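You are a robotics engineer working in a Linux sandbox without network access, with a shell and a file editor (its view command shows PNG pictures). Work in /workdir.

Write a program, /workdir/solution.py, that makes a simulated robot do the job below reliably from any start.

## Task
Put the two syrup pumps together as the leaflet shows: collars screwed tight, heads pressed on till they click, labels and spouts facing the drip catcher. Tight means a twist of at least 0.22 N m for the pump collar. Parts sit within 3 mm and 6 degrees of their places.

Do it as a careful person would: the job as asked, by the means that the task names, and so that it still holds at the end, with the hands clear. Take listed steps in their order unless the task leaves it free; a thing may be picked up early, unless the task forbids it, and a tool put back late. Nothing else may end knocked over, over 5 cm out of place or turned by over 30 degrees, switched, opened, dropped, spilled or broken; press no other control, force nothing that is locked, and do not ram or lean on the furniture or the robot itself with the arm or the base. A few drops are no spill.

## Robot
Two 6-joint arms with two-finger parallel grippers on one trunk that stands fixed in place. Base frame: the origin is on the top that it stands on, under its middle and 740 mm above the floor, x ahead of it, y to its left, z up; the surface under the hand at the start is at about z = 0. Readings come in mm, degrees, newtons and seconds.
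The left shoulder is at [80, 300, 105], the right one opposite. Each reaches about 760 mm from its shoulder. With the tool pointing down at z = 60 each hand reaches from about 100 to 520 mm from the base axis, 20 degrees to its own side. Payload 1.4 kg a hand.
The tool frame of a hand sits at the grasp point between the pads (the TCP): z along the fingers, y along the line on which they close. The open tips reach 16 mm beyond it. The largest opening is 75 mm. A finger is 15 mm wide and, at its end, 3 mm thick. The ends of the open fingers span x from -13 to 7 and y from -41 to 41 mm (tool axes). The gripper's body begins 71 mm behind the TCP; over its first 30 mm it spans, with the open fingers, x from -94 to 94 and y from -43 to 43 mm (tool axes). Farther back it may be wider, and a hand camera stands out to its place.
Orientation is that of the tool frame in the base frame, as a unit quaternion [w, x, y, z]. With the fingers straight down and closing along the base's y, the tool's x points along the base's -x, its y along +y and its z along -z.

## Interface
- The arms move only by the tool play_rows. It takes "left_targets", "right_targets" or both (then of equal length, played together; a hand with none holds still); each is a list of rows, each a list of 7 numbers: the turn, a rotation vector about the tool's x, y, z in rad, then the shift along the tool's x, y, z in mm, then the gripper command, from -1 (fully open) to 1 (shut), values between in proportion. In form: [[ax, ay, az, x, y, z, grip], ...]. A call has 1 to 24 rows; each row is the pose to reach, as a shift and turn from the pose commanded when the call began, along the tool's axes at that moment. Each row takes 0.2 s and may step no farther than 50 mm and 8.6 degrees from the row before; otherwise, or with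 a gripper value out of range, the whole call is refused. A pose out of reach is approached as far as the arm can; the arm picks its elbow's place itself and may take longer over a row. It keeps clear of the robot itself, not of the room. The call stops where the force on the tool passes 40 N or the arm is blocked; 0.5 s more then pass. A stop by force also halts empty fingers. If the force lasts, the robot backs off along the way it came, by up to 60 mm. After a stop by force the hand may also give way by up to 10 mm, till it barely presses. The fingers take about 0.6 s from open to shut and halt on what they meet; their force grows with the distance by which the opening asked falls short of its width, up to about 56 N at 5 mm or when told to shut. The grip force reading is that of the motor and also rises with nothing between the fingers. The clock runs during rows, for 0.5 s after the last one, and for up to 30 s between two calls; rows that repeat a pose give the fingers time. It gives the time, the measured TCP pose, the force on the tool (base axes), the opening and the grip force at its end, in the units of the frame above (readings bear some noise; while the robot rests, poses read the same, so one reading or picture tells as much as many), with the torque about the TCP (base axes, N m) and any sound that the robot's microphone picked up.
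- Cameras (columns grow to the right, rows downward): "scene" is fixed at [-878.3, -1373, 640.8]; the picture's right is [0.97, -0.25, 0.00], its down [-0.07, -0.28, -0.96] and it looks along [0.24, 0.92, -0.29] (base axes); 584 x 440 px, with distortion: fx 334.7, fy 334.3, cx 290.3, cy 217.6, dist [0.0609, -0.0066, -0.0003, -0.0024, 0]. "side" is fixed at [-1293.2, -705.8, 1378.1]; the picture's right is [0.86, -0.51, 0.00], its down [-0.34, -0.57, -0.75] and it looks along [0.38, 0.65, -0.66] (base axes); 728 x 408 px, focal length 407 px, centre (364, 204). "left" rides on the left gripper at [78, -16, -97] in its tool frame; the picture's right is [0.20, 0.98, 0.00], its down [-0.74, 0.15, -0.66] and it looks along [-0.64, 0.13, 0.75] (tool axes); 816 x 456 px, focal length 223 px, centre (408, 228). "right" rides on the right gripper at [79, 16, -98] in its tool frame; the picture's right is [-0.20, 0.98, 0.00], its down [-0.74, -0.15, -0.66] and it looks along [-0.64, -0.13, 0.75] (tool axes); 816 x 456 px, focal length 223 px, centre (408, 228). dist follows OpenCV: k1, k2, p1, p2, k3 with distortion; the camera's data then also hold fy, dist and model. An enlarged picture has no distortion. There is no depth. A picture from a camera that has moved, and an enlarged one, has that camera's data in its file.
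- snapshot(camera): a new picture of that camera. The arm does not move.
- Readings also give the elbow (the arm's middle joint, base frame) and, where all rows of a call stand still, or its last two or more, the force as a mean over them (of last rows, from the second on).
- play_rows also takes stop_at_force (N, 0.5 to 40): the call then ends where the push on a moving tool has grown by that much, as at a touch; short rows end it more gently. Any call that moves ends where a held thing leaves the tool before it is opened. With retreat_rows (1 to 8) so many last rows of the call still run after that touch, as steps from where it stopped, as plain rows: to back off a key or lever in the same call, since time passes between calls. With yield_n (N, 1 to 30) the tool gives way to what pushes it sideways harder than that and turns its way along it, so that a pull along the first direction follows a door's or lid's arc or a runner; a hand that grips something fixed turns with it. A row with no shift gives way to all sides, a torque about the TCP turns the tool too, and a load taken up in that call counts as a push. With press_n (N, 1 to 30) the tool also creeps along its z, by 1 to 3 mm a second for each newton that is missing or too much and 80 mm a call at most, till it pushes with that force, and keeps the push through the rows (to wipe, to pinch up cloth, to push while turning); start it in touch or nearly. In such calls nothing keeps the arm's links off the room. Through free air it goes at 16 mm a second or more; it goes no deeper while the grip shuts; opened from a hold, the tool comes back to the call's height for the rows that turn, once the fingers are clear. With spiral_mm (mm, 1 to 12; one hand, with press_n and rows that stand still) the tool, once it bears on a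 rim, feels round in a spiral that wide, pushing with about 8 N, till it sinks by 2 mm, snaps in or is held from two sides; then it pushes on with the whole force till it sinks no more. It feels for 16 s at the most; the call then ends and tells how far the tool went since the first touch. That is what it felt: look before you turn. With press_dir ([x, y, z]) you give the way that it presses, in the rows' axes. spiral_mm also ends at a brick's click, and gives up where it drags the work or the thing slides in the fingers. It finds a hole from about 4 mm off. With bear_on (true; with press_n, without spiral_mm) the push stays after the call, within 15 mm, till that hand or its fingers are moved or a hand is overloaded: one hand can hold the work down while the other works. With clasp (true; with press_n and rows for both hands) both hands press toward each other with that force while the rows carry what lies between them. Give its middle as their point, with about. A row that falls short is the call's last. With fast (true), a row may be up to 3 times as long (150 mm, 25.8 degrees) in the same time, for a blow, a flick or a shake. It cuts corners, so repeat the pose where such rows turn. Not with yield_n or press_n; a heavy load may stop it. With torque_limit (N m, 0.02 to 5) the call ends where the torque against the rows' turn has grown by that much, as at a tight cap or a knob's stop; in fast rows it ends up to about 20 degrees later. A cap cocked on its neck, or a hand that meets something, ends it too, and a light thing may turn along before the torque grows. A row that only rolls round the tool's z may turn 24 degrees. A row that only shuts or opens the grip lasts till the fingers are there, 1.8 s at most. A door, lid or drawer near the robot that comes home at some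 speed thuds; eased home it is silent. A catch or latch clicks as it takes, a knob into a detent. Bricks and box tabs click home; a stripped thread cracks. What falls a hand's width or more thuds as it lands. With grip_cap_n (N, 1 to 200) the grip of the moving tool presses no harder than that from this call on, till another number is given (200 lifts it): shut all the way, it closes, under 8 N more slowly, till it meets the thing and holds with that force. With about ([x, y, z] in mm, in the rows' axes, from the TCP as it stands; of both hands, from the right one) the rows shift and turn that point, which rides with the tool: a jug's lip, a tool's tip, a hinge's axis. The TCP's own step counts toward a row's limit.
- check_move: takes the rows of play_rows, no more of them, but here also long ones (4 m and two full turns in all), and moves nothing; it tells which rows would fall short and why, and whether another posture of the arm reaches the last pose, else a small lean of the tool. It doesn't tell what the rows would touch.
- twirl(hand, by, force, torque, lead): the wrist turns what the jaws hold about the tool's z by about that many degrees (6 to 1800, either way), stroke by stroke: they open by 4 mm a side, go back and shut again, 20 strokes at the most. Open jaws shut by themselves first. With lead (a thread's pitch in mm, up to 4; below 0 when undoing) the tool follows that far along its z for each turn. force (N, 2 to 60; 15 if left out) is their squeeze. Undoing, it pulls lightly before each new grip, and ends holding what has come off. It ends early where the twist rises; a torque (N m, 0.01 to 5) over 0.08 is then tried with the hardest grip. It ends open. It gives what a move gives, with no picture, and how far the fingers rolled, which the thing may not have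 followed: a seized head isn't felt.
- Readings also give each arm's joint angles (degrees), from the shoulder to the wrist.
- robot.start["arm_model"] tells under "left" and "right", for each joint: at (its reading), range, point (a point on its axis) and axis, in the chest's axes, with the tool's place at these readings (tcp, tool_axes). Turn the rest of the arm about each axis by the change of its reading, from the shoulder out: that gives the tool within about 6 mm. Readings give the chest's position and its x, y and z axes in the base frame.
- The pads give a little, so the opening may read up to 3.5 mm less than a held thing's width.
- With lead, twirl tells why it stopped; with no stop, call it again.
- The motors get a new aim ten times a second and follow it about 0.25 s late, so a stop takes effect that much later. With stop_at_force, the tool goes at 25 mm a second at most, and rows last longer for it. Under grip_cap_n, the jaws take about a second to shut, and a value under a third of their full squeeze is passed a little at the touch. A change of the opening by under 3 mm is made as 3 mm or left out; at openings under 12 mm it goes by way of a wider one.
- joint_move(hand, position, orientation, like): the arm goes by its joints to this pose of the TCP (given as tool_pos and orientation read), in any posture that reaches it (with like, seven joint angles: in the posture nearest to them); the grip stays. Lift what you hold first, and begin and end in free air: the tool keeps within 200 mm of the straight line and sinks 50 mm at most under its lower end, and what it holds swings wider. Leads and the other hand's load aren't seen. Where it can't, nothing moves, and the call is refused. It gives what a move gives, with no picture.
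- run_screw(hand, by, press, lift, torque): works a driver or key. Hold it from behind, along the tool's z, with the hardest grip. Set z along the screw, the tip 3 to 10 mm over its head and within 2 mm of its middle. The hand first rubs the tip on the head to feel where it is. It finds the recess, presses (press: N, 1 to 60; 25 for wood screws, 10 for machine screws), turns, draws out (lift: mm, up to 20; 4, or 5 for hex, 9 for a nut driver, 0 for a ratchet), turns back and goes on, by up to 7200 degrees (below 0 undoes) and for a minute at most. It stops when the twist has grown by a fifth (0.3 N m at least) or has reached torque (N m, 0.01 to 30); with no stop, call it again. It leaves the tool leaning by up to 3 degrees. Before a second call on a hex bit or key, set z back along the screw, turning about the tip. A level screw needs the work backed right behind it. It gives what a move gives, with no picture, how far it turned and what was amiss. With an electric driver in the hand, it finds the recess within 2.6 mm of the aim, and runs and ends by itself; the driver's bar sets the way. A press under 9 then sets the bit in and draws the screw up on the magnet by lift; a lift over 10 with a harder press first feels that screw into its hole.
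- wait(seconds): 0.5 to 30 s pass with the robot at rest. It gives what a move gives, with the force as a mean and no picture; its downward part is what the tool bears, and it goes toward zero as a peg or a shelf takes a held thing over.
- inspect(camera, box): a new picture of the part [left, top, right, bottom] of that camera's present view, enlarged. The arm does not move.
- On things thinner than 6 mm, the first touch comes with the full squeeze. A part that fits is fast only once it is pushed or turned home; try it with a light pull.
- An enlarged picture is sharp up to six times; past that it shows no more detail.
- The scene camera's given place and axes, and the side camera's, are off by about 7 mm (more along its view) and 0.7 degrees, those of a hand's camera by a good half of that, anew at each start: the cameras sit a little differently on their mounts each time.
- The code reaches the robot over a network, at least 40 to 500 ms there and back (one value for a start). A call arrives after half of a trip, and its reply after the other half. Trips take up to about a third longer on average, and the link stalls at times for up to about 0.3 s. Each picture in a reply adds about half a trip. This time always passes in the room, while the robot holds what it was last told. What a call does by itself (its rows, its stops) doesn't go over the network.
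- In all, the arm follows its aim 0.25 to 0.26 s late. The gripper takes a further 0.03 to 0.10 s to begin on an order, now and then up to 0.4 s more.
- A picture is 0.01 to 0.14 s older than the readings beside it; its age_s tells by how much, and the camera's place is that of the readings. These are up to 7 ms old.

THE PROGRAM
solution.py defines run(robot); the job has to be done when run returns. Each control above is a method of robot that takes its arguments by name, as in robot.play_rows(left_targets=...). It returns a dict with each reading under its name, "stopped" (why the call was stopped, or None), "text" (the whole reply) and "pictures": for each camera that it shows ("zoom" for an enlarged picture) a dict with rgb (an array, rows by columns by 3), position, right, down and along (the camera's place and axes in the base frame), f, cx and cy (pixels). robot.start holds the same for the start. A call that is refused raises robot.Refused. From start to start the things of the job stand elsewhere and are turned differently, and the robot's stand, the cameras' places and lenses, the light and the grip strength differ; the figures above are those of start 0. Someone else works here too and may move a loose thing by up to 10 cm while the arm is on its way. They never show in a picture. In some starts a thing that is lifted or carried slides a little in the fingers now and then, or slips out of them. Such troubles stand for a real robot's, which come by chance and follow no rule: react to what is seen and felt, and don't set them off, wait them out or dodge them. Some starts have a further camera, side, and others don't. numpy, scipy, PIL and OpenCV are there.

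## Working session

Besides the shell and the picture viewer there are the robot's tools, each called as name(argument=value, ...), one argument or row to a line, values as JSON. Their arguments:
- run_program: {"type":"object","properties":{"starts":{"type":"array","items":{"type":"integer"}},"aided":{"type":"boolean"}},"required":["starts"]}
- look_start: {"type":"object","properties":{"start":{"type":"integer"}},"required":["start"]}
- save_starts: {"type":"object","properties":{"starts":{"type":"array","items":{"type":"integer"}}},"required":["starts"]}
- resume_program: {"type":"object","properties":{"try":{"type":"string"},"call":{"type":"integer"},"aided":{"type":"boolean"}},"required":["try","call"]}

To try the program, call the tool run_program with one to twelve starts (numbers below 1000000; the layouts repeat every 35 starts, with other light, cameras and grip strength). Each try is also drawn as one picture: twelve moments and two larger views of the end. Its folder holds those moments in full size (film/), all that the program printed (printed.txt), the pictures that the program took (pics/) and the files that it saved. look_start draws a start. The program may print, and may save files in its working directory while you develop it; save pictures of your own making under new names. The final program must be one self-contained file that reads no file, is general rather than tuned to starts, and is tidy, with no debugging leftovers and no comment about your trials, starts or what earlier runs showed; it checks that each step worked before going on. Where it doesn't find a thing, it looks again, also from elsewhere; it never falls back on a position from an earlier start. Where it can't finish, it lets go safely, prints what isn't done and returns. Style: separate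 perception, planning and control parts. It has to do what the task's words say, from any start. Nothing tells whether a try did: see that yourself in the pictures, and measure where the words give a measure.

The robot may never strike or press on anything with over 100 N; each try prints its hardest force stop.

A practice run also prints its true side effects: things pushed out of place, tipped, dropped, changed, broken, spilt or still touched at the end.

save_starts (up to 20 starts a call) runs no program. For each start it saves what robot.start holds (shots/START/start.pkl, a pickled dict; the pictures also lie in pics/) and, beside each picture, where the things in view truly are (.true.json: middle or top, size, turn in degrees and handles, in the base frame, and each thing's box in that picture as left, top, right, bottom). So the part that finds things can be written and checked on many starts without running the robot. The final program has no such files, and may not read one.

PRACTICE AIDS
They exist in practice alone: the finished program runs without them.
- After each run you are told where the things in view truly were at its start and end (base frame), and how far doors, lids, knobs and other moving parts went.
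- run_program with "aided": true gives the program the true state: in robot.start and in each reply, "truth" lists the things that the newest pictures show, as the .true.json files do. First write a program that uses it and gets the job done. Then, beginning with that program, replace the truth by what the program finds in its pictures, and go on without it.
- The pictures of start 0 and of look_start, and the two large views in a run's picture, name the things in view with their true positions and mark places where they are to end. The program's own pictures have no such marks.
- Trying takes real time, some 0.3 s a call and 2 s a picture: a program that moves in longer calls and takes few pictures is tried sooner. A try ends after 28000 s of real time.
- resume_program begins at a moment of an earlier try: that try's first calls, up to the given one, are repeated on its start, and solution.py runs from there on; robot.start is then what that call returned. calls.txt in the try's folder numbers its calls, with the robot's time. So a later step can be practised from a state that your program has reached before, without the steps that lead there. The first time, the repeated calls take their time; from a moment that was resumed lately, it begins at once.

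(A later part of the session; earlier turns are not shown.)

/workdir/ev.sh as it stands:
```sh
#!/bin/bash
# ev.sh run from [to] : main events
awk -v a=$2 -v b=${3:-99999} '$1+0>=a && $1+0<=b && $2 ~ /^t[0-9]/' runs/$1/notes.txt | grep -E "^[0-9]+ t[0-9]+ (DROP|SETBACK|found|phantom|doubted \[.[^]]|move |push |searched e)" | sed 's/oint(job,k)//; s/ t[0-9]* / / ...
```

```bash
cd /workdir && sed -n 815,850p runs/027_start111/notes.txt | cut -c1-180; for s in 105 106 107 108 109 110 111 112 113 114 115 116; do echo == $s; ./ev.sh 027_start$s 0 99999 70 | grep -v "^[0-9]* move" ; done
```

```text
1076 t1757   press 20 at [  0.6  -0.2   0.2   0.5   2.7 183.2] strain [ -0.2  -0.5 -19.1]
1077 t1759   press 22 at [  1.    0.3   0.2   0.8   2.5 178. ] strain [ -0.8   0.  -19.8]
1078 t1760   press 24 at [  0.7  -0.2   0.2   1.6   2.1 177.4] strain [ -0.1  -0.6 -22.6]
1079 t1762   press 26 at [  0.8  -0.1   0.3   1.3   3.  176.8] strain [ -0.1  -0.6 -24.8]
1080 t1764   press 28 at [  0.6  -0.4   0.4   2.5   2.4 176.3] strain [ -0.3  -0.6 -26.7]
1081 t1766 SOUND heard: snap
1081 t1766   press 30 at [  2.2   1.7   0.4  -1.5   5.2 161.7] strain [ -1.9   0.7 -25.9]
1083 t1773 in head [  0.2   0.1   0.3   0.7   0.1 175.4]
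1087 t1778 #199 measure head s0.80 n184 d[ 0.4 -0.2 -0.3 -0.8 -1.   0.8] at [403.6  21.6 184.9]
1087 t1778 rests head [ 0.4 -0.2 -0.3 -0.1 -0.5  1.1]
1087 t1778 CHECKPOINT 14
1087 t1778 STEP 15 fit the head of the honey jar
1087 t1778 move head right tilt 40 final True
1092 t1793 #200 measure head s0.82 n191 d[-0.1  0.1 -0.   1.6 -1.8  0. ] at [215.4 254.4  -0.7]
1098 t1801 #201 measure head s0.84 n186 d[-0.1  0.  -0.1 -0.4  0.1  0.1] at [215.  254.5  -0.6]
1099 t1804 SETBACK the right arm was held up: a pose was out of reach~~~~~~~~^^^^^^^^^^^
  File "solution.py", line 2089, in line
    self.through(blend(self.tool, tool, np.linspace(0, 1, 7)[1:]), step)
    ~~~~~~~~~~~~^^^^^^^^^^^^^^^^^^^^^^^^^^^^^^^^^^^^^^^^^^^^^^^^^^^^^^^^
  File "solution.py", line 2086, in through
    self._trace(self._postures(tools) + self.lead + leaning, step, rest=2)
    ~~~~~~~~~~~^^^^^^^^^^^^^^^^^^^^^^^^^^^^^^^^^^^^^^^^^^^^^^^^^^^^^^^^^^^
  File "solution.py", line 2065, in _trace
    self._play(part)
    ~~~~~~~~~~^^^^^^
  File "solution.py", line 2052, in _play
    raise HeldUp(f"the {self.hand} arm was held up: {reply['stopped'] or 'a pose was out of reach'}")
<run_path>.HeldUp: the right arm was held up: a pose was out of reach

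1100 t1806 STEP 15 fit the head of the honey jar
1100 t1806 move head left tilt 0 final False
1105 t1821 #202 measure head s0.84 n181 d[-0.  -0.   0.2 -0.3  1.7 -0.2] at [214.7 256.2  -0.7]
1107 t1824 #203 measure head s0.81 n186 d[-0.  -0.   0.1  0.3  0.2  0.2] at [215.  256.4  -0.5]
1109 t1828 gripped 27.1 of 28.0 miss 1.0
1111 t1830 #204 held head s0.75 n161 d[ 0.1  0.   0.3  0.2  0.5 -0.3] at [213.3 256.2  21. ]
1113 t1834 #205 held head s0.77 n160 d[-0.  -0.1  0.  -0.  -0.4  0. ] at [395.7 236.5  23.1]
== 105
40 found leaflet s1.46 lean 0 at [535.8 238.  134.1]
40 found leaflet s1.07 lean 0 at [ 418.8 -718.7  133.1]
40 found brown jar s1.59 lean 0 at [359.3 174.   67.9]
40 found honey jar s1.94 lean 0 at [540.6 -44.9  67.2]
40 found drainer s1.32 lean 0 at [ 281.  -222.5   21.2]
40 found drainer s1.11 lean 0 at [240.2 309.8  25. ]
40 found stand s1.04 lean 0 at [314.    9.9  22.9]
40 found catcher s1.01 lean 1 at [190.4  27.5   8.7]
40 found barrel s0.96 lean 85 at [145.4 168.1  12.8]
40 found barrel s0.95 lean 85 at [ 169.3 -317.4    9.8]
40 found plunger s1.08 lean 0 at [ 278.6 -195.1   43.3]
40 found plunger s1.05 lean 0 at [242.7 282.1  46.3]
40 found collar s0.90 lean 0 at [122.4  34.9  16.2]
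40 found collar s0.78 lean 0 at [ 25.6 144.   15.8]
40 found head s1.09 lean 1 at [271.6 190.8  14.1]
40 found head s1.03 lean 1 at [ 393.8 -189.3   11.9]
40 found spring s1.26 lean 0 at [342.6 261.   16.5]
40 found spring s1.29 lean 0 at [ 73.6 -56.9  14.2]
== 106
40 found leaflet s1.56 lean 0 at [559.2 179.4 134.7]
40 found leaflet s1.10 lean 0 at [ 497.9 -757.4  131.9]
40 found brown jar s1.76 lean 0 at [170.7  93.9  69. ]
40 found honey jar s1.63 lean 0 at [ 481.3 -326.2   68.7]
40 found drainer s1.28 lean 0 at [303.3 244.3  24.1]
40 found drainer s1.23 lean 0 at [ 293.9 -272.    24.8]
40 found stand s1.12 lean 0 at [ 499.  -160.8   25. ]
40 found catcher s1.27 lean 1 at [285.9 -78.2   9. ]
40 found barrel s1.16 lean 86 at [ 186.3 -191.9   12. ]
40 found barrel s1.04 lean 88 at [345.9 235.7  14.9]
40 found plunger s1.15 lean 0 at [305.9 216.2  46.3]
40 found plunger s1.15 lean 0 at [ 294.2 -244.3   46.1]
40 found collar s1.24 lean 0 at [400.4 310.6  15.2]
40 found collar s1.02 lean 0 at [ 365.1 -311.    15.9]
40 found head s1.25 lean 0 at [203.  358.3  13. ]
40 found head s1.17 lean 1 at [398.  112.6  13.2]
40 found spring s1.45 lean 0 at [363.2  21.5  15.1]
40 found spring s1.16 lean 0 at [ 369.4 -223.3   13.6]
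== 107
40 found leaflet s1.49 lean 0 at [583.1 158.2 139.4]
40 found leaflet s1.05 lean 0 at [579.5 312.4 139.1]
40 found brown jar s1.58 lean 0 at [392.8 132.1  72.7]
40 found honey jar s1.62 lean 0 at [ 490.2 -178.1   73.2]
40 found drainer s1.17 lean 0 at [ 250.6 -300.5   25.9]
40 found drainer s1.17 lean 0 at [305.3 228.   27.3]
40 found stand s0.93 lean 0 at [366.3 -28.8  27.9]
40 found catcher s1.03 lean 0 at [ 95.7 -49.8  11.2]
40 found barrel s0.99 lean 89 at [ 192.9 -225.6   16. ]
40 found barrel s0.95 lean 89 at [262.3 212.6  15.9]
40 found plunger s1.05 lean 0 at [ 247.9 -272.    45.8]
40 found plunger s0.95 lean 0 at [304.6 200.1  46.9]
40 found collar s1.03 lean 0 at [419.2 327.6  16. ]
40 found collar s1.10 lean 0 at [ 614.2 -170.6   17.2]
40 found head s1.08 lean 1 at [ 411.2 -320.3   14. ]
40 found head s1.00 lean 0 at [255.9  31.4  13.3]
40 found spring s1.17 lean 0 at [199.5  98.8  16.3]
40 found spring s1.09 lean 0 at [ 325.9 -200.    16. ]
== 108
40 found leaflet s1.47 lean 0 at [617.5 175.1 131.7]
40 found leaflet s1.11 lean 1 at [ 605.5 -799.   131.4]
40 found brown jar s1.62 lean 0 at [176.3 208.7  65.4]
40 found honey jar s1.52 lean 0 at [ 553.7 -108.4   65.6]
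40 found drainer s1.25 lean 0 at [308.9 227.2  20.9]
40 found drainer s1.19 lean 0 at [ 319.1 -263.5   21.6]
40 found stand s0.92 lean 0 at [386.  -31.5  22.2]
40 found catcher s1.03 lean 1 at [188.8  69.7   6.4]
40 found barrel s1.09 lean 85 at [ 135.2 -130.9   10.7]
40 found barrel s1.04 lean 86 at [390.2 255.8  11. ]
40 found plunger s1.06 lean 0 at [ 316.9 -236.2   45.6]
40 found plunger s0.95 lean 0 at [308.6 197.8  45.5]
40 found collar s1.06 lean 0 at [ 463.4 -178.6   14.9]
40 found collar s0.98 lean 0 at [437.4 118.4  15.4]
40 found head s1.07 lean 1 at [196.7 333.2  13. ]
40 found head s1.04 lean 0 at [ 192.1 -248.7   13.8]
40 found spring s1.24 lean 0 at [244.4 -28.2  14.2]
40 found spring s1.07 lean 0 at [153.9 -33.5  16.3]
== 109
40 found leaflet s1.78 lean 0 at [ 611.9 -465.2  133. ]
40 found leaflet s1.55 lean 0 at [619.3 590.4 132.9]
40 found brown jar s1.82 lean 0 at [458.6 539.7  65.9]
40 found honey jar s1.79 lean 0 at [580.  305.   66.4]
40 found drainer s1.30 lean 0 at [373.7 621.7  21.3]
40 found drainer s1.15 lean 0 at [314.  136.8  21.1]
40 found stand s1.23 lean 0 at [404.8 393.9  22. ]
40 found catcher s1.21 lean 0 at [272.  423.3   6.7]
40 found barrel s1.12 lean 85 at [153.9 507.4  11.2]
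40 found barrel s1.00 lean 85 at [119.7   4.7  10.8]
40 found plunger s1.15 lean 0 at [314.8 165.2  45.4]
40 found plunger s1.08 lean 0 at [373.1 593.4  44.9]
40 found collar s1.30 lean 0 at [235.5 694.4  15.5]
40 found collar s1.22 lean 0 at [493.8  70.5  15.8]
40 found head s1.23 lean 1 at [301.9 736.3  13.1]
40 found head s1.14 lean 0 at [189.  210.2  13.3]
40 found spring s1.45 lean 0 at [447.7 651.9  15.3]
40 found spring s1.17 lean 0 at [240.8 214.7  15.3]
== 110
40 found leaflet s1.74 lean 0 at [597.7 287.7 137.2]
40 found leaflet s1.66 lean 0 at [ 589.5 -669.9  136.5]
40 found brown jar s1.85 lean 0 at [143.7 405.3  70.5]
40 found honey jar s1.74 lean 0 at [420.3 -94.9  70.2]
40 found drainer s1.32 lean 0 at [283.9 -72.4  24.5]
40 found drainer s1.25 lean 0 at [286.9 429.   26.1]
40 found stand s1.23 lean 0 at [361.3 223.9  26.2]
40 found catcher s1.14 lean 0 at [130.2 136.5  10.6]
40 found barrel s1.19 lean 85 at [503.4  27.2  12.1]
40 found barrel s1.17 lean 85 at [223.9 305.6  12. ]
40 found plunger s1.17 lean 0 at [286.7 401.1  45.9]
40 found plunger s1.08 lean 0 at [284.  -43.8  46.2]
40 found collar s1.21 lean 0 at [444.1 465.9  16.8]
40 found collar s1.24 lean 0 at [628.2   5.9  16.6]
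40 found head s1.14 lean 1 at [152.5 255.7  14.4]
40 found head s1.13 lean 0 at [132.3 -73.3  13. ]
40 found spring s1.39 lean 0 at [343.7 -32.9  15.3]
40 found spring s1.39 lean 0 at [178.1 594.2  14.7]
625 SETBACK the collar isn't where it was   ~~~~~~~~~~^^^^^^^^^^^^
633 found collar s1.28 lean 0 at [459.3 517.6  16.3]
== 111
40 found leaflet s1.47 lean 0 at [597.1  49.  133.1]
40 found leaflet s1.04 lean 1 at [ 600.4 -740.9  130.8]
40 found brown jar s1.59 lean 0 at [390.7 159.7  67.5]
40 found honey jar s1.65 lean 0 at [ 415.9 -245.4   67.8]
40 found drainer s1.25 lean 0 at [ 299.6 -252.7   22.6]
40 found drainer s1.25 lean 0 at [303.5 226.8  22.7]
40 found stand s1.01 lean 0 at [374.4 -24.7  23.7]
40 found catcher s1.13 lean 0 at [182.2  11.7   7.7]
40 found barrel s1.21 lean 86 at [156.3 138.1  10.3]
40 found barrel s1.16 lean 85 at [ 174.4 -276.1   10.1]
40 found plunger s1.17 lean 0 at [ 301.  -225.4   44.7]
40 found plunger s1.06 lean 0 at [303.2 199.1  45.3]
40 found collar s1.13 lean 0 at [ 405.5 -334.3   15.3]
40 found collar s1.06 lean 0 at [424.7 302.4  15. ]
40 found head s1.18 lean 1 at [ 137.9 -135.5   12.3]
40 found head s1.11 lean 0 at [191.7 257.   12.8]
40 found spring s1.30 lean 0 at [374.7 307.9  13.6]
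40 found spring s1.06 lean 0 at [ 433.6 -147.2   15.9]
1099 SETBACK the right arm was held up: a pose was out of reach~~~~~~~
== 112
40 found leaflet s1.73 lean 0 at [592.6 305.7 135.1]
40 found leaflet s1.69 lean 0 at [ 605.2 -714.6  133.5]
40 found brown jar s1.91 lean 0 at [420.1 517.9  68.5]
40 found honey jar s1.92 lean 0 at [372.5 -16.4  67.6]
40 found drainer s1.32 lean 0 at [ 280.7 -142.1   23.4]
40 found drainer s1.23 lean 0 at [291.3 381.3  23.2]
40 found stand s1.18 lean 0 at [315.4 121.4  23.8]
40 found catcher s1.27 lean 0 at [144.7 103.2   8.4]
40 found barrel s1.18 lean 86 at [406.9 396.   12.1]
40 found barrel s1.15 lean 85 at [608.9 -73.5  11.3]
40 found plunger s1.26 lean 0 at [ 282.8 -114.5   45.4]
40 found plunger s1.19 lean 0 at [291.6 353.3  46.1]
40 found collar s1.22 lean 0 at [ 494.6 -215.2   15.3]
40 found collar s1.23 lean 0 at [141.2 319.8  15.7]
40 found head s1.20 lean 1 at [170.4 516.1  13.8]
40 found head s1.20 lean 1 at [255.9  -6.1  12.9]
40 found spring s1.43 lean 0 at [ 209.4 -114.3   15.1]
40 found spring s1.26 lean 0 at [465.1 131.2  15.6]
842 SETBACK the collar isn't where it was   ~~~~~~~~~~^^^^^^^^^^^^
850 found collar s1.19 lean 1 at [ 448.6 -190.5   15.7]
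== 113
40 found leaflet s1.65 lean 0 at [607.2 385.  136.7]
40 found leaflet s1.60 lean 0 at [ 586.9 -670.3  136.6]
40 found brown jar s1.98 lean 0 at [384.3 463.4  70.4]
40 found honey jar s1.87 lean 0 at [482.2  -1.8  69.8]
40 found drainer s1.31 lean 0 at [284.9 -72.6  23.7]
40 found drainer s1.19 lean 0 at [212.5 437.5  25.7]
40 found stand s1.24 lean 0 at [383.8 201.3  25.8]
40 found catcher s1.23 lean 0 at [225.9 171.8  10.4]
40 found barrel s1.16 lean 94 at [170.7 493.9  19.6]
40 found barrel s1.19 lean 81 at [ 330.5 -142.    15.1]
40 found plunger s1.12 lean 0 at [285.1 -44.2  45.4]
40 found plunger s1.11 lean 0 at [219.6 410.6  46.1]
40 found collar s1.25 lean 0 at [390.  560.8  16.2]
40 found collar s1.20 lean 0 at [ 534.5 -152.9   15.5]
40 found head s1.20 lean 1 at [105.8  33.4  12.8]
40 found head s1.09 lean 1 at [468.  498.2  13.7]
40 found spring s1.53 lean 0 at [372.1 376.3  16.6]
40 found spring s1.41 lean 0 at [401.7  41.9  14.4]
== 114
40 found leaflet s1.59 lean 0 at [593.1 176.  136.9]
40 found leaflet s1.16 lean 0 at [594.7 330.  136.4]
40 found brown jar s1.78 lean 0 at [358.7 171.5  70.9]
40 found honey jar s1.94 lean 0 at [ 545.1 -176.8   71.7]
40 found drainer s1.29 lean 0 at [ 308.1 -280.7   26. ]
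40 found drainer s1.31 lean 0 at [268.9 239.8  25.5]
40 found catcher s1.27 lean 0 at [184.  -88.   11.2]
40 found stand s1.19 lean 0 at [391.1   4.3  24.4]
40 found barrel s1.02 lean 85 at [200.   43.5  10.9]
40 found barrel s1.12 lean 85 at [ 173.3 -260.7   12.1]
40 found plunger s1.13 lean 0 at [ 314.4 -253.1   46.8]
40 found plunger s1.09 lean 0 at [270.1 211.7  45.9]
40 found collar s1.17 lean 0 at [221.8 402.7  15.9]
40 found collar s1.15 lean 0 at [ 456.  -228.    15.1]
40 found head s1.26 lean 1 at [ 180.4 -171.6   13.5]
40 found head s1.24 lean 0 at [372.1 316.5  13.8]
40 found spring s1.42 lean 0 at [ 491.  -402.4   15.5]
40 found spring s1.18 lean 0 at [ 75.4 171.1  14.7]
145 SETBACK the brown jar slipped out of the fingers~^^^^^^^^^^^^^^^^^
156 found brown jar s1.69 lean 90 at [174.4 185.1  30.5]
== 115
40 found leaflet s1.56 lean 0 at [ 608.  -760.1  135.1]
40 found leaflet s1.56 lean 0 at [605.4 305.1 135.7]
40 found brown jar s1.66 lean 0 at [458.4 267.7  69.4]
40 found honey jar s1.70 lean 0 at [398.3 -86.5  69.1]
40 found drainer s1.24 lean 0 at [ 283.5 -183.8   24.5]
40 found drainer s1.21 lean 0 at [281.7 309.7  25.2]
40 found stand s1.06 lean 0 at [367.6  82.2  25.6]
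40 found catcher s1.21 lean 1 at [133.6 103.1   9.4]
40 found barrel s1.16 lean 85 at [ 453.6 -219.1   11.9]
40 found barrel s1.16 lean 81 at [339.6 319.6  16. ]
40 found plunger s1.22 lean 0 at [283.4 281.7  47. ]
40 found plunger s1.14 lean 0 at [ 283.9 -156.    45.7]
40 found collar s1.11 lean 0 at [339.4 464.2  16. ]
40 found collar s1.14 lean 0 at [ 589.8 -110.9   16.1]
40 found head s1.15 lean 1 at [136.6 -55.6  13. ]
40 found head s1.11 lean 1 at [121.1 406.1  13.8]
40 found spring s1.45 lean 0 at [174.6 282.   15.5]
40 found spring s1.34 lean 0 at [459.9 -90.2  15.4]
== 116
40 found leaflet s1.78 lean 0 at [605.5 388.6 133.6]
40 found leaflet s1.54 lean 0 at [ 615.9 -658.4  132.8]
40 found brown jar s1.74 lean 0 at [139.2 438.8  67.7]
40 found honey jar s1.80 lean 0 at [ 537.4 -139.4   66. ]
40 found drainer s1.25 lean 0 at [300.8 -62.4  20.8]
40 found drainer s1.22 lean 0 at [310.2 477.   22.2]
40 found stand s1.15 lean 0 at [371.9 187.2  23. ]
40 found catcher s1.16 lean 0 at [158.1 145.1   7.6]
40 found barrel s1.10 lean 85 at [577.2   3.8  11.8]
40 found barrel s0.94 lean 87 at [447.9 548.5  13.5]
40 found plunger s1.10 lean 0 at [304.4 -34.2  45.6]
40 found plunger s1.05 lean 0 at [310.5 448.2  45.7]
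40 found collar s1.11 lean 0 at [149.1 -38.6  15.3]
40 found collar s1.12 lean 0 at [390.3 528.2  15.5]
40 found head s1.16 lean 1 at [149.1  61.3  13.5]
40 found head s1.19 lean 1 at [192.3 260.9  14. ]
40 found spring s1.55 lean 0 at [297.  307.5  14. ]
40 found spring s1.30 lean 0 at [ 438.6 -132.    14.4]
46 SETBACK the catcher isn't where it was, Place(plumb(stand.pose @ on
57 found catcher s1.25 lean 0 at [103.9 160.7   7.7]
```

```bash
cd /workdir && cat src/l_rig.py src/m_skills.py
```

```text
# ======================================================================================
# Control: both arms among the things
# ======================================================================================

SURVEY_POSTURES = np.array([[20, -25, 127, 35, 37, 86], [16, -9, 110, 59, 50, 110], [-6, 23, 29, 79, 112, 111],
                            [-81, 3, 98, 76, 48, 109], [-54, -20, 87, 77, 101, -101], [3, -11, 109, 79, 133, -101],
                            [53, -2, 94, 75, 134, -96], [19, -11, 112, 73, 135, -102]], float)
UNSEEN = Body(Shape([box((420, 900), span(900), (0, 285))]), shift())
UNSURE = Shape([lathe((0, 130), (JAR_TOP, 130))])


class Rig:
    """The two arms and the scene: travelling clear of things, and measuring where things are."""

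    def __init__(self, robot):
        self.calibration, self.scene = Calibration(), Scene()
        self.models = self.calibration.models
        self.arms = {hand: Arm(robot, self.models[hand]) for hand in HANDS}

    def space(self, arm):
        other = self.arms[OTHER[arm.hand]]
        obstacles = self.scene.obstacles(arm.held) + ([] if other.is_at(PARKED) else other.bodies())
        if not self.scene.things:
            return Space(arm.model, obstacles + [UNSEEN], arm.opening, floor=CRUISE_HEIGHT)
        if arm.held is None:
            return Space(arm.model, obstacles, arm.opening)
        return Space(arm.model, obstacles, arm.opening, Body(arm.held.shape, arm.load), keep_level=arm.held.is_standing_jar)

    def travel(self, arm, joints):
        path = self.space(arm).route(arm.joints, joints) if np.isfinite(joints).all() else None
        if path is None:
            raise Unreachable(f"there is no clear way for the {arm.hand} arm")
        arm.follow(path)

    def travel_to(self, arm, tool):
        self.travel(arm, arm.model.motor_angles(tool))

    def withdraw(self, arm):
        """Takes an empty hand straight back, or up where that leads clearer of things."""
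        space, start = self.space(arm), arm.tool
        ways = np.array([blend(start, moved(start @ shift(z=-back * APPROACH), UP * up * APPROACH), np.linspace(0.1, 1, 8))
                         for back, up in ((1, 0), (0.7, 0.7), (0, 1), (0.5, 0), (0, 0.5))])
        room = space.clearance(space.postures(ways))
        if space.clearance(arm.joints[None])[0] < PATH_MARGIN and room.min(1).max() > -20:
            arm.line(ways[np.argmax(room.min(1) + 0.1 * room.mean(1) + (3, 0, 0, 0, 0)), -1])

    def park(self, arm):
        if not arm.is_at(PARKED):
            self.travel(arm, PARKED)

    def free_arm(self, hand):
        """The arm of a hand, once the other one is out of its way, unless that is holding something out to it."""
        if not self.arms[OTHER[hand]].held:
            self.park(self.arms[OTHER[hand]])
        return self.arms[hand]

    def view(self, arm, box=None):
        view = arm.view(box)
        view.robot = ROBOT_BASE + link_bodies(arm.hand, arm.joints) + self.arms[OTHER[arm.hand]].bodies()
        return view

    def close_up(self, arm, points, pad):
        """An enlarged picture of some points with room around them, as far as the camera has them in view."""
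        local = apply(inverse(arm.tool @ arm.model.mount()), points)
        depth = np.maximum(local[:, 2:], 20.0)
        pixels, room = local[:, :2] / depth * WIDE_FOCAL + WIDE_SIZE / 2, pad / depth * WIDE_FOCAL
        low, high = (np.clip(side, 0, WIDE_SIZE) for side in ((pixels - room).min(0), (pixels + room).max(0)))
        size = WIDE_SIZE * max(((high - low) / WIDE_SIZE).max(), 1 / 6)
        corner = np.clip((low + high - size) / 2, 0, WIDE_SIZE - size)
        return self.view(arm, np.round([*corner, *corner + size]).astype(int))

    def look_at(self, point, occluders, **wishes):
        """Brings a hand's camera to where it shows a point; returns that arm, or None."""
        options = [(cost + arm.is_at(PARKED) / 2, arm.hand, joints) for arm in self.arms.values()
                   for cost, joints in viewpoints(self.space(arm), arm.joints, point, occluders, **wishes)]
        for _, hand, joints in sorted(options, key=lambda option: option[0])[:4]:
            with suppress(Setback):
                self.travel(self.free_arm(hand), joints)
                return self.arms[hand]
        return None

    def look_around(self, spot, count):
        """Wide views of a spot on the table, from some sides."""
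        views = []
        for azimuth in RANDOM.uniform(0, 360) + np.linspace(0, 360, count, endpoint=False):
            arm = self.look_at(np.append(spot, 10.0), self.scene.of("leaflet"), facing=turn(2, azimuth)[:, 0],
                               distance=290.0, elevations=(50, 80))
            views += [self.view(arm)] if arm else []
        return views

    def sweep(self):
        """Wide views of the whole table, from both hands."""
        views = []
        for hand in HANDS:
            arm = self.free_arm(hand) if self.scene.things else self.arms[hand]
            for posture in SURVEY_POSTURES:
                if not self.scene.things or self.space(arm).clearance(posture[None])[0] > PATH_MARGIN:
                    with suppress(Setback):
                        self.travel(arm, posture)
                        views.append(self.view(arm))
            self.park(arm)
        return views

    def survey(self):
        """Looks over the table with both hands, calibrates the arms by it and finds the things."""
        for hand, arm in self.arms.items():
            arm.line(pose(turn(1, -25) @ TOOL_DOWN, (340, 300 * SIDE[hand], 235)), 30.0)
        views, kinds = self.sweep(), list(LOOKS)
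        for view in views:
            self.calibration.add(view)
        self.calibration.solve()
        self.scene.take_stock(kinds[:3], views)
        self.scene.take_stock(kinds[3:6], views)
        for hand in HANDS:
            self.calibration.lower(hand, self.scene.table_level([view for view in views if view.hand == hand]))
        for thing in self.scene.things:
            thing.pose = moved(thing.pose, (0, 0, -thing.pose[2, 3]))
        self.scene.take_stock(kinds[1:], views)
        self.scene.map_the_rest(views)
        for jar in self.scene.of(*JARS):
            self.scene.face_label(jar, views)
        note('survey missing %s' % self.scene.missing())

    def _find_anew(self, views, area):
        """Brings an area up to date by wide views; a part that they seem to show has to bear a closer look."""
        self.scene.update(views, area)
        for rounds_left in reversed(range(4)):
            phantoms = [thing for thing in self.scene.things if thing.unproven and not self.confirm(thing, 4.0).shown]
            for thing in phantoms:
                note('phantom %s at %s' % (thing.kind, thing.middle))
                self.scene.disbelieve(thing)
            if phantoms and rounds_left:
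                self.scene.take_stock(HOLDS, views, area, any_way_up=True)

    def search_around(self, lost):
        """Looks for a thing around its last place, and for whatever else has moved there."""
        spot = lost.middle[:2]
        self.scene.forget(lost)
        self.scene.unsure = [Body(UNSURE, shift(*spot))]
        views = self.look_around(spot, 4)
        self._find_anew(views, np.clip(spot + [[-200], [200]], *WORK_AREA))
        note('searched around %s: missing %s' % (spot, self.scene.missing()))

    def search_everywhere(self, count):
        """Looks over the whole table again, and from near by at some spots of it."""
        views = self.sweep()
        for y in np.linspace(*self.scene.extent[:, 1], count):
            views += self.look_around(RANDOM.uniform((150, y - 80), (500, y + 80)), 2)
        self._find_anew(views, WORK_AREA)
        self.scene.map_the_rest(views)
        note('searched everywhere: missing %s' % self.scene.missing())

    def read_label(self, jar):
        """Looks at the sides of a standing jar till it is clear which one has the label."""
        views = []
        for _ in range(6):
            votes = label_votes(jar, views, self.scene.others(jar))
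            for side in np.argsort(np.minimum(votes[:, 0], 1.5) - 2 * np.minimum(votes[:, 1], 1)):
                frame = jar.pose @ pose(turn(2, 90 * side))
                arm = self.look_at(apply(frame, LABEL[:4].mean(0)), self.scene.things, facing=-frame[:3, 1],
                                   elevations=(10, 55))
                if arm:
                    views.append(self.view(arm))
                    break
            if self.scene.face_label(jar, views):
                break

    def measure(self, arm, thing, spread=3.0, height=2.0, lean=None):
        """Measures a resting thing anew, near where it is taken to be; returns the fit that a close-up gives."""
        views, fits = [self.close_up(arm, thing.points, 6 + 2 * spread)], []
        lean = lean or (2.0 if thing.kind in ("barrel", "plunger") or thing.is_tumbled else 0.4)
        other, occluders = self.arms[OTHER[arm.hand]], self.scene.others(thing)
        if other.held is thing:
            height, lean, occluders = spread, spread, occluders + other.bodies()
        for looseness in (1, 2.5):
            motions = loose_freedom(thing, spread * looseness, height * looseness ** 0.5, lean * looseness)
            fits.append(fit_pose(thing, motions, views, occluders))
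            note('measure', thing, fits[-1], views, self.scene.others(thing))
            if fits[0].support > GOOD_SUPPORT:
                break
        if thing.kind == "collar" and not thing.fitted:
            rival = fit_pose(overturned(thing), motions, views, occluders)
            fits += [rival] * all(rival.support > fit.support + 0.06 for fit in fits)
            note('overturned', thing, rival, views, self.scene.others(thing))
        fit = likeliest(thing, fits, views[0], 1 + lean)
        if fit.shown:
            self.scene.move(thing, fit.pose)
            thing.unproven = False
        return fit

    def confirm(self, thing, *wishes):
        """Measures a resting thing with a camera that is near it, else from elsewhere; returns the best fit."""
        top = np.append(thing.middle[:2], thing.bounds[1][2] + 2)
        fits = [self.measure(arm, thing, *wishes) for arm in self.arms.values() if norm(arm.eye - top) < 220]
        for azimuth in RANDOM.uniform(0, 360) + np.array([0, 180]):
            if not any(fit.shown for fit in fits):
                arm = self.look_at(top, self.scene.others(thing), facing=turn(2, azimuth)[:, 0], distance=170.0)
                fits += [self.measure(arm, thing, *wishes)] if arm else []
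        return max(fits, key=lambda fit: (fit.shown, fit.seen > 60, fit.support), default=Fit(thing.pose, 0.0, 0))

    def measure_held(self, arm):
        """Measures how the held thing sits between the fingers; it may have turned or slid down in them."""
        thing, fits = arm.held, []
        views = [self.close_up(arm, thing.points, 12.0)]
        for looseness, slid in ((1.0, 0), (3.0, 0), (2.5, 8), (2.5, 16), (2.5, 24), (2.5, 32), (7.0, 0)):
            motions = held_freedom(arm.tool, looseness)
            guess = Body(thing.shape, moved(thing.pose, UP * -slid))
            fits.append(fit_pose(guess, motions, views, self.scene.others(thing), apply(arm.tool, PAD)))
            note('held', thing, fits[-1], views, self.scene.others(thing), arm.tool)
            if fits[-1].shown and fits[-1].support > HELD_SUPPORT:
                break
        fit = likeliest(thing, fits, views[0], 5.0)
        if fit.shown:
            thing.pose, arm.load = fit.pose, inverse(arm.tool) @ fit.pose
# ======================================================================================
# Control: picking, placing and pushing
# ======================================================================================

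SQUEEZE = {"catcher": 25, "brown jar": 40, "honey jar": 40, "barrel": 25, "spring": 12, "plunger": 25, "collar": 35, "head": 35}


def grip(arm, thing, tool, hold):
    """Goes straight to a tool pose and shuts the fingers on a thing."""
    arm.line(tool, 8.0)
    arm.settle(tool)
    arm.shut(SQUEEZE[thing.kind])
    note('gripped %.1f of %.1f miss %.1f' % (arm.opening, hold.width, arm.miss(tool)))
    if not -4.5 < arm.opening - hold.width < 2.5:
        raise Mislaid(thing, f"the fingers missed the {thing.kind}")


def release(arm, spare=SPARE_OPENING):
    arm.relax()
    arm.open(arm.opening + 2 + spare)


def require_at(thing, planned, seen):
    """Gives up a grasp unless the thing was seen, and about as it lay when the grasp was planned."""
    if not seen:
        raise Mislaid(thing, f"the {thing.kind} isn't where it was")
    if norm(thing.middle - planned.middle) > 14 or thing.pose[:3, 2] @ planned.pose[:3, 2] < 0:
        raise Setback(f"the {thing.kind} lies otherwise than planned for")


def approach(rig, thing, move):
    """Brings the open hand of a move near a thing, and measures the thing on the way; returns the arm."""
    arm, planned = rig.free_arm(move.hand), replace(thing)
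    arm.open(move.grasp.hold.width + SPARE_OPENING)
    rig.travel_to(arm, thing.pose @ move.grasp.pose @ shift(z=-APPROACH))
    require_at(thing, planned, rig.measure(arm, thing).shown)
    arm.settle(thing.pose @ move.grasp.pose @ shift(z=-APPROACH / 2), 1.5)
    require_at(thing, planned, not rig.measure(arm, thing, 1.0, 1.0).refuted)
    return arm


def take(rig, thing, move):
    """Takes hold of a thing with the grasp of a move, which centres it between the pads; returns the arm."""
    arm = approach(rig, thing, move)
    grip(arm, thing, thing.pose @ move.grasp.pose, move.grasp.hold)
    load = inverse(arm.tool) @ thing.pose
    arm.held, arm.hold, arm.load = thing, move.grasp.hold, shift(y=-apply(load @ move.grasp.pose, PAD)[1]) @ load
    return arm


def lift(rig, arm):
    """Lifts the held thing free, and further by as much as it slides down in the fingers."""
    start, rise = arm.held.middle[2], lift_to_free(rig.scene, arm.held)
    arm.line(moved(arm.tool, UP * rise), 8.0)
    rig.measure_held(arm)
    lacking = start + rise - arm.held.middle[2]
    if lacking > 10:
        with suppress(Unreachable):
            arm.line(moved(arm.tool, UP * lacking), 8.0)
        rig.measure_held(arm)


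def hand_over(rig, giver, move):
    """Holds the held thing out to the other hand, which takes it; returns that hand's arm."""
    rig.travel_to(giver, move.place.pose @ move.grasp.pose)
    rig.measure_held(giver)
    taker = take(rig, giver.held, move.onward)
    giver.held = None
    giver.open(giver.opening + SPARE_OPENING)
    giver.line(giver.tool @ shift(z=-APPROACH))
    rig.measure_held(taker)
    rig.park(giver)
    return taker


def carry(rig, arm, place):
    """Brings the held thing over a place; returns the pose that the thing is to have there."""
    thing = arm.held
    grasps = alike_grasps(thing.kind, Grasp(inverse(arm.load), arm.hold))
    tool = Planner(rig.scene, rig.models, thing, grasps).best_tool(place, arm.hand)
    if tool is None:
        raise Unreachable(f"the {thing.kind} can't be put down as it is held")
    rig.travel_to(arm, moved(tool, UP * place.rise))
    return tool @ arm.load


def set_down(rig, arm, place):
    """Puts the held thing on the table."""
    thing, goal = arm.held, carry(rig, arm, place)
    rig.measure_held(arm)
    arm.settle(moved(goal, UP * 10) @ inverse(arm.load), 1.5)
    arm.lower(moved(goal, UP * -8) @ inverse(arm.load), 1.5, steered=12)
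    release(arm)
    thing.pose = goal
    rig.withdraw(arm)
    if not rig.confirm(thing).shown:
        raise Mislaid(thing, f"the {thing.kind} didn't stay where it was put")


def put_aside(rig, arm):
    """Puts the held thing on the nearest free spot that suits the way it is held, else down where it is."""
    thing = arm.held
    arm.relax()
    with suppress(Unreachable):
        lift(rig, arm)
    for any_way_up in (False, True):
        spots = itertools.islice(Planner(rig.scene, rig.models, thing).free_spots(any_way_up), 120)
        for spot in sorted(spots, key=lambda spot: norm((spot.pose - thing.pose)[:2, 3])):
            with suppress(Unreachable):
                return set_down(rig, arm, spot)
    with suppress(Unreachable):
        arm.lower(moved(arm.tool, UP * -thing.points[:, 2].min()), 1.5, step=6.0)
    release(arm)
    raise Mislaid(thing, f"there was no good place to put the {thing.kind} down")


def shove(rig, thing, landmark, way, length):
    """Pushes a thing with the shut fingertips; way is the frame, on a landmark thing, along whose y they go."""
    plan = best_shove(rig.scene, rig.models, thing, landmark.pose @ way, length)
    if plan is None:
        raise Setback(f"there is no room to push the {thing.kind}")
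    arm, local_tool = rig.free_arm(plan[0]), inverse(landmark.pose) @ plan[1]
    arm.open(FULL_OPENING)
    rig.travel_to(arm, plan[1] @ shift(z=-APPROACH))
    if rig.measure(arm, landmark).refuted:
        raise Mislaid(landmark, f"the {landmark.kind} isn't where it was")
    arm.shut(10)
    tool, ahead = landmark.pose @ local_tool, unit((landmark.pose @ way)[:3, 1] * (1, 1, 0))
    arm.line(moved(tool, UP * LIFT))
    if arm.lower(tool, steered=0, step=5.0) > 3:
        raise Setback(f"the fingers don't get down beside the {thing.kind}")
    for gone in np.arange(3, length + 9, 3):
        arm.through(moved(tool, ahead * gone)[None])
        note('  shove %.0f at %s strain %s' % (gone, apply(inverse(landmark.pose), apply(arm.tool, PAD)), arm.force()))
        if (arm.tool - tool)[:3, 3] @ ahead > length or arm.force() @ ahead > 4:
            break
    arm.relax()
    arm.line(moved(arm.tool, -8 * ahead) @ shift(z=-APPROACH))
    arm.open(FULL_OPENING)


def push_free(rig, thing):
    """Pushes a thing that is too far off or hemmed in toward where it can be gripped."""
    if not rig.confirm(thing).shown:
        raise Mislaid(thing, f"the {thing.kind} isn't where it was")
    push = Planner(rig.scene, rig.models, thing).freeing_push()
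    if push is None:
        raise Setback(f"there is no way to bring the {thing.kind} to its place")
    way, length = push
    note('push %s along %s by %.0f' % (thing.kind, way[:3, 1], length))
    shove(rig, thing, thing, inverse(thing.pose) @ way, length + SHOVE_GAP / 2)
    thing.pose = moved(thing.pose, way[:3, 1] * length)
    if not rig.confirm(thing, 5.0).shown:
        raise Mislaid(thing, f"the {thing.kind} didn't go where it was pushed")


def choose_move(rig, thing, goal, shunned):
    """The next move toward a goal, or None. It is added to the shunned ones, in case it goes wrong."""
    planner = Planner(rig.scene, rig.models, thing)
    if not planner.can_reach(goal):
        raise Setback(f"no hand can get the {thing.kind} into its place")
    for _ in range(8):
        move = planner.next_move(goal, shunned)
        if move is None:
            break
        shunned.append(move)
        if planner.can_carry(move):
            return move
    return None


def bring(rig, thing, goal, shunned):
    """Brings a thing over its place in the assembly; returns the arm and the pose that the thing is to have."""
    for _ in range(6):
        if thing.is_standing_jar and not thing.label_known:
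            rig.read_label(thing)
        move = choose_move(rig, thing, goal, shunned)
        if move is None:
            push_free(rig, thing)
            continue
        note('move %s %s tilt %.0f final %s' % (thing.kind, move.hand, lean_of(move.grasp.pose @ pose(TOOL_DOWN)), move.place.final))
        arm = take(rig, thing, move)
        lift(rig, arm)
        if move.onward:
            arm, move = hand_over(rig, arm, move), move.onward
        if move.place.final:
            return arm, carry(rig, arm, goal)
        set_down(rig, arm, move.place)
        shunned.pop()
    raise Setback(f"there is no good grasp to fit the {thing.kind} with")
```

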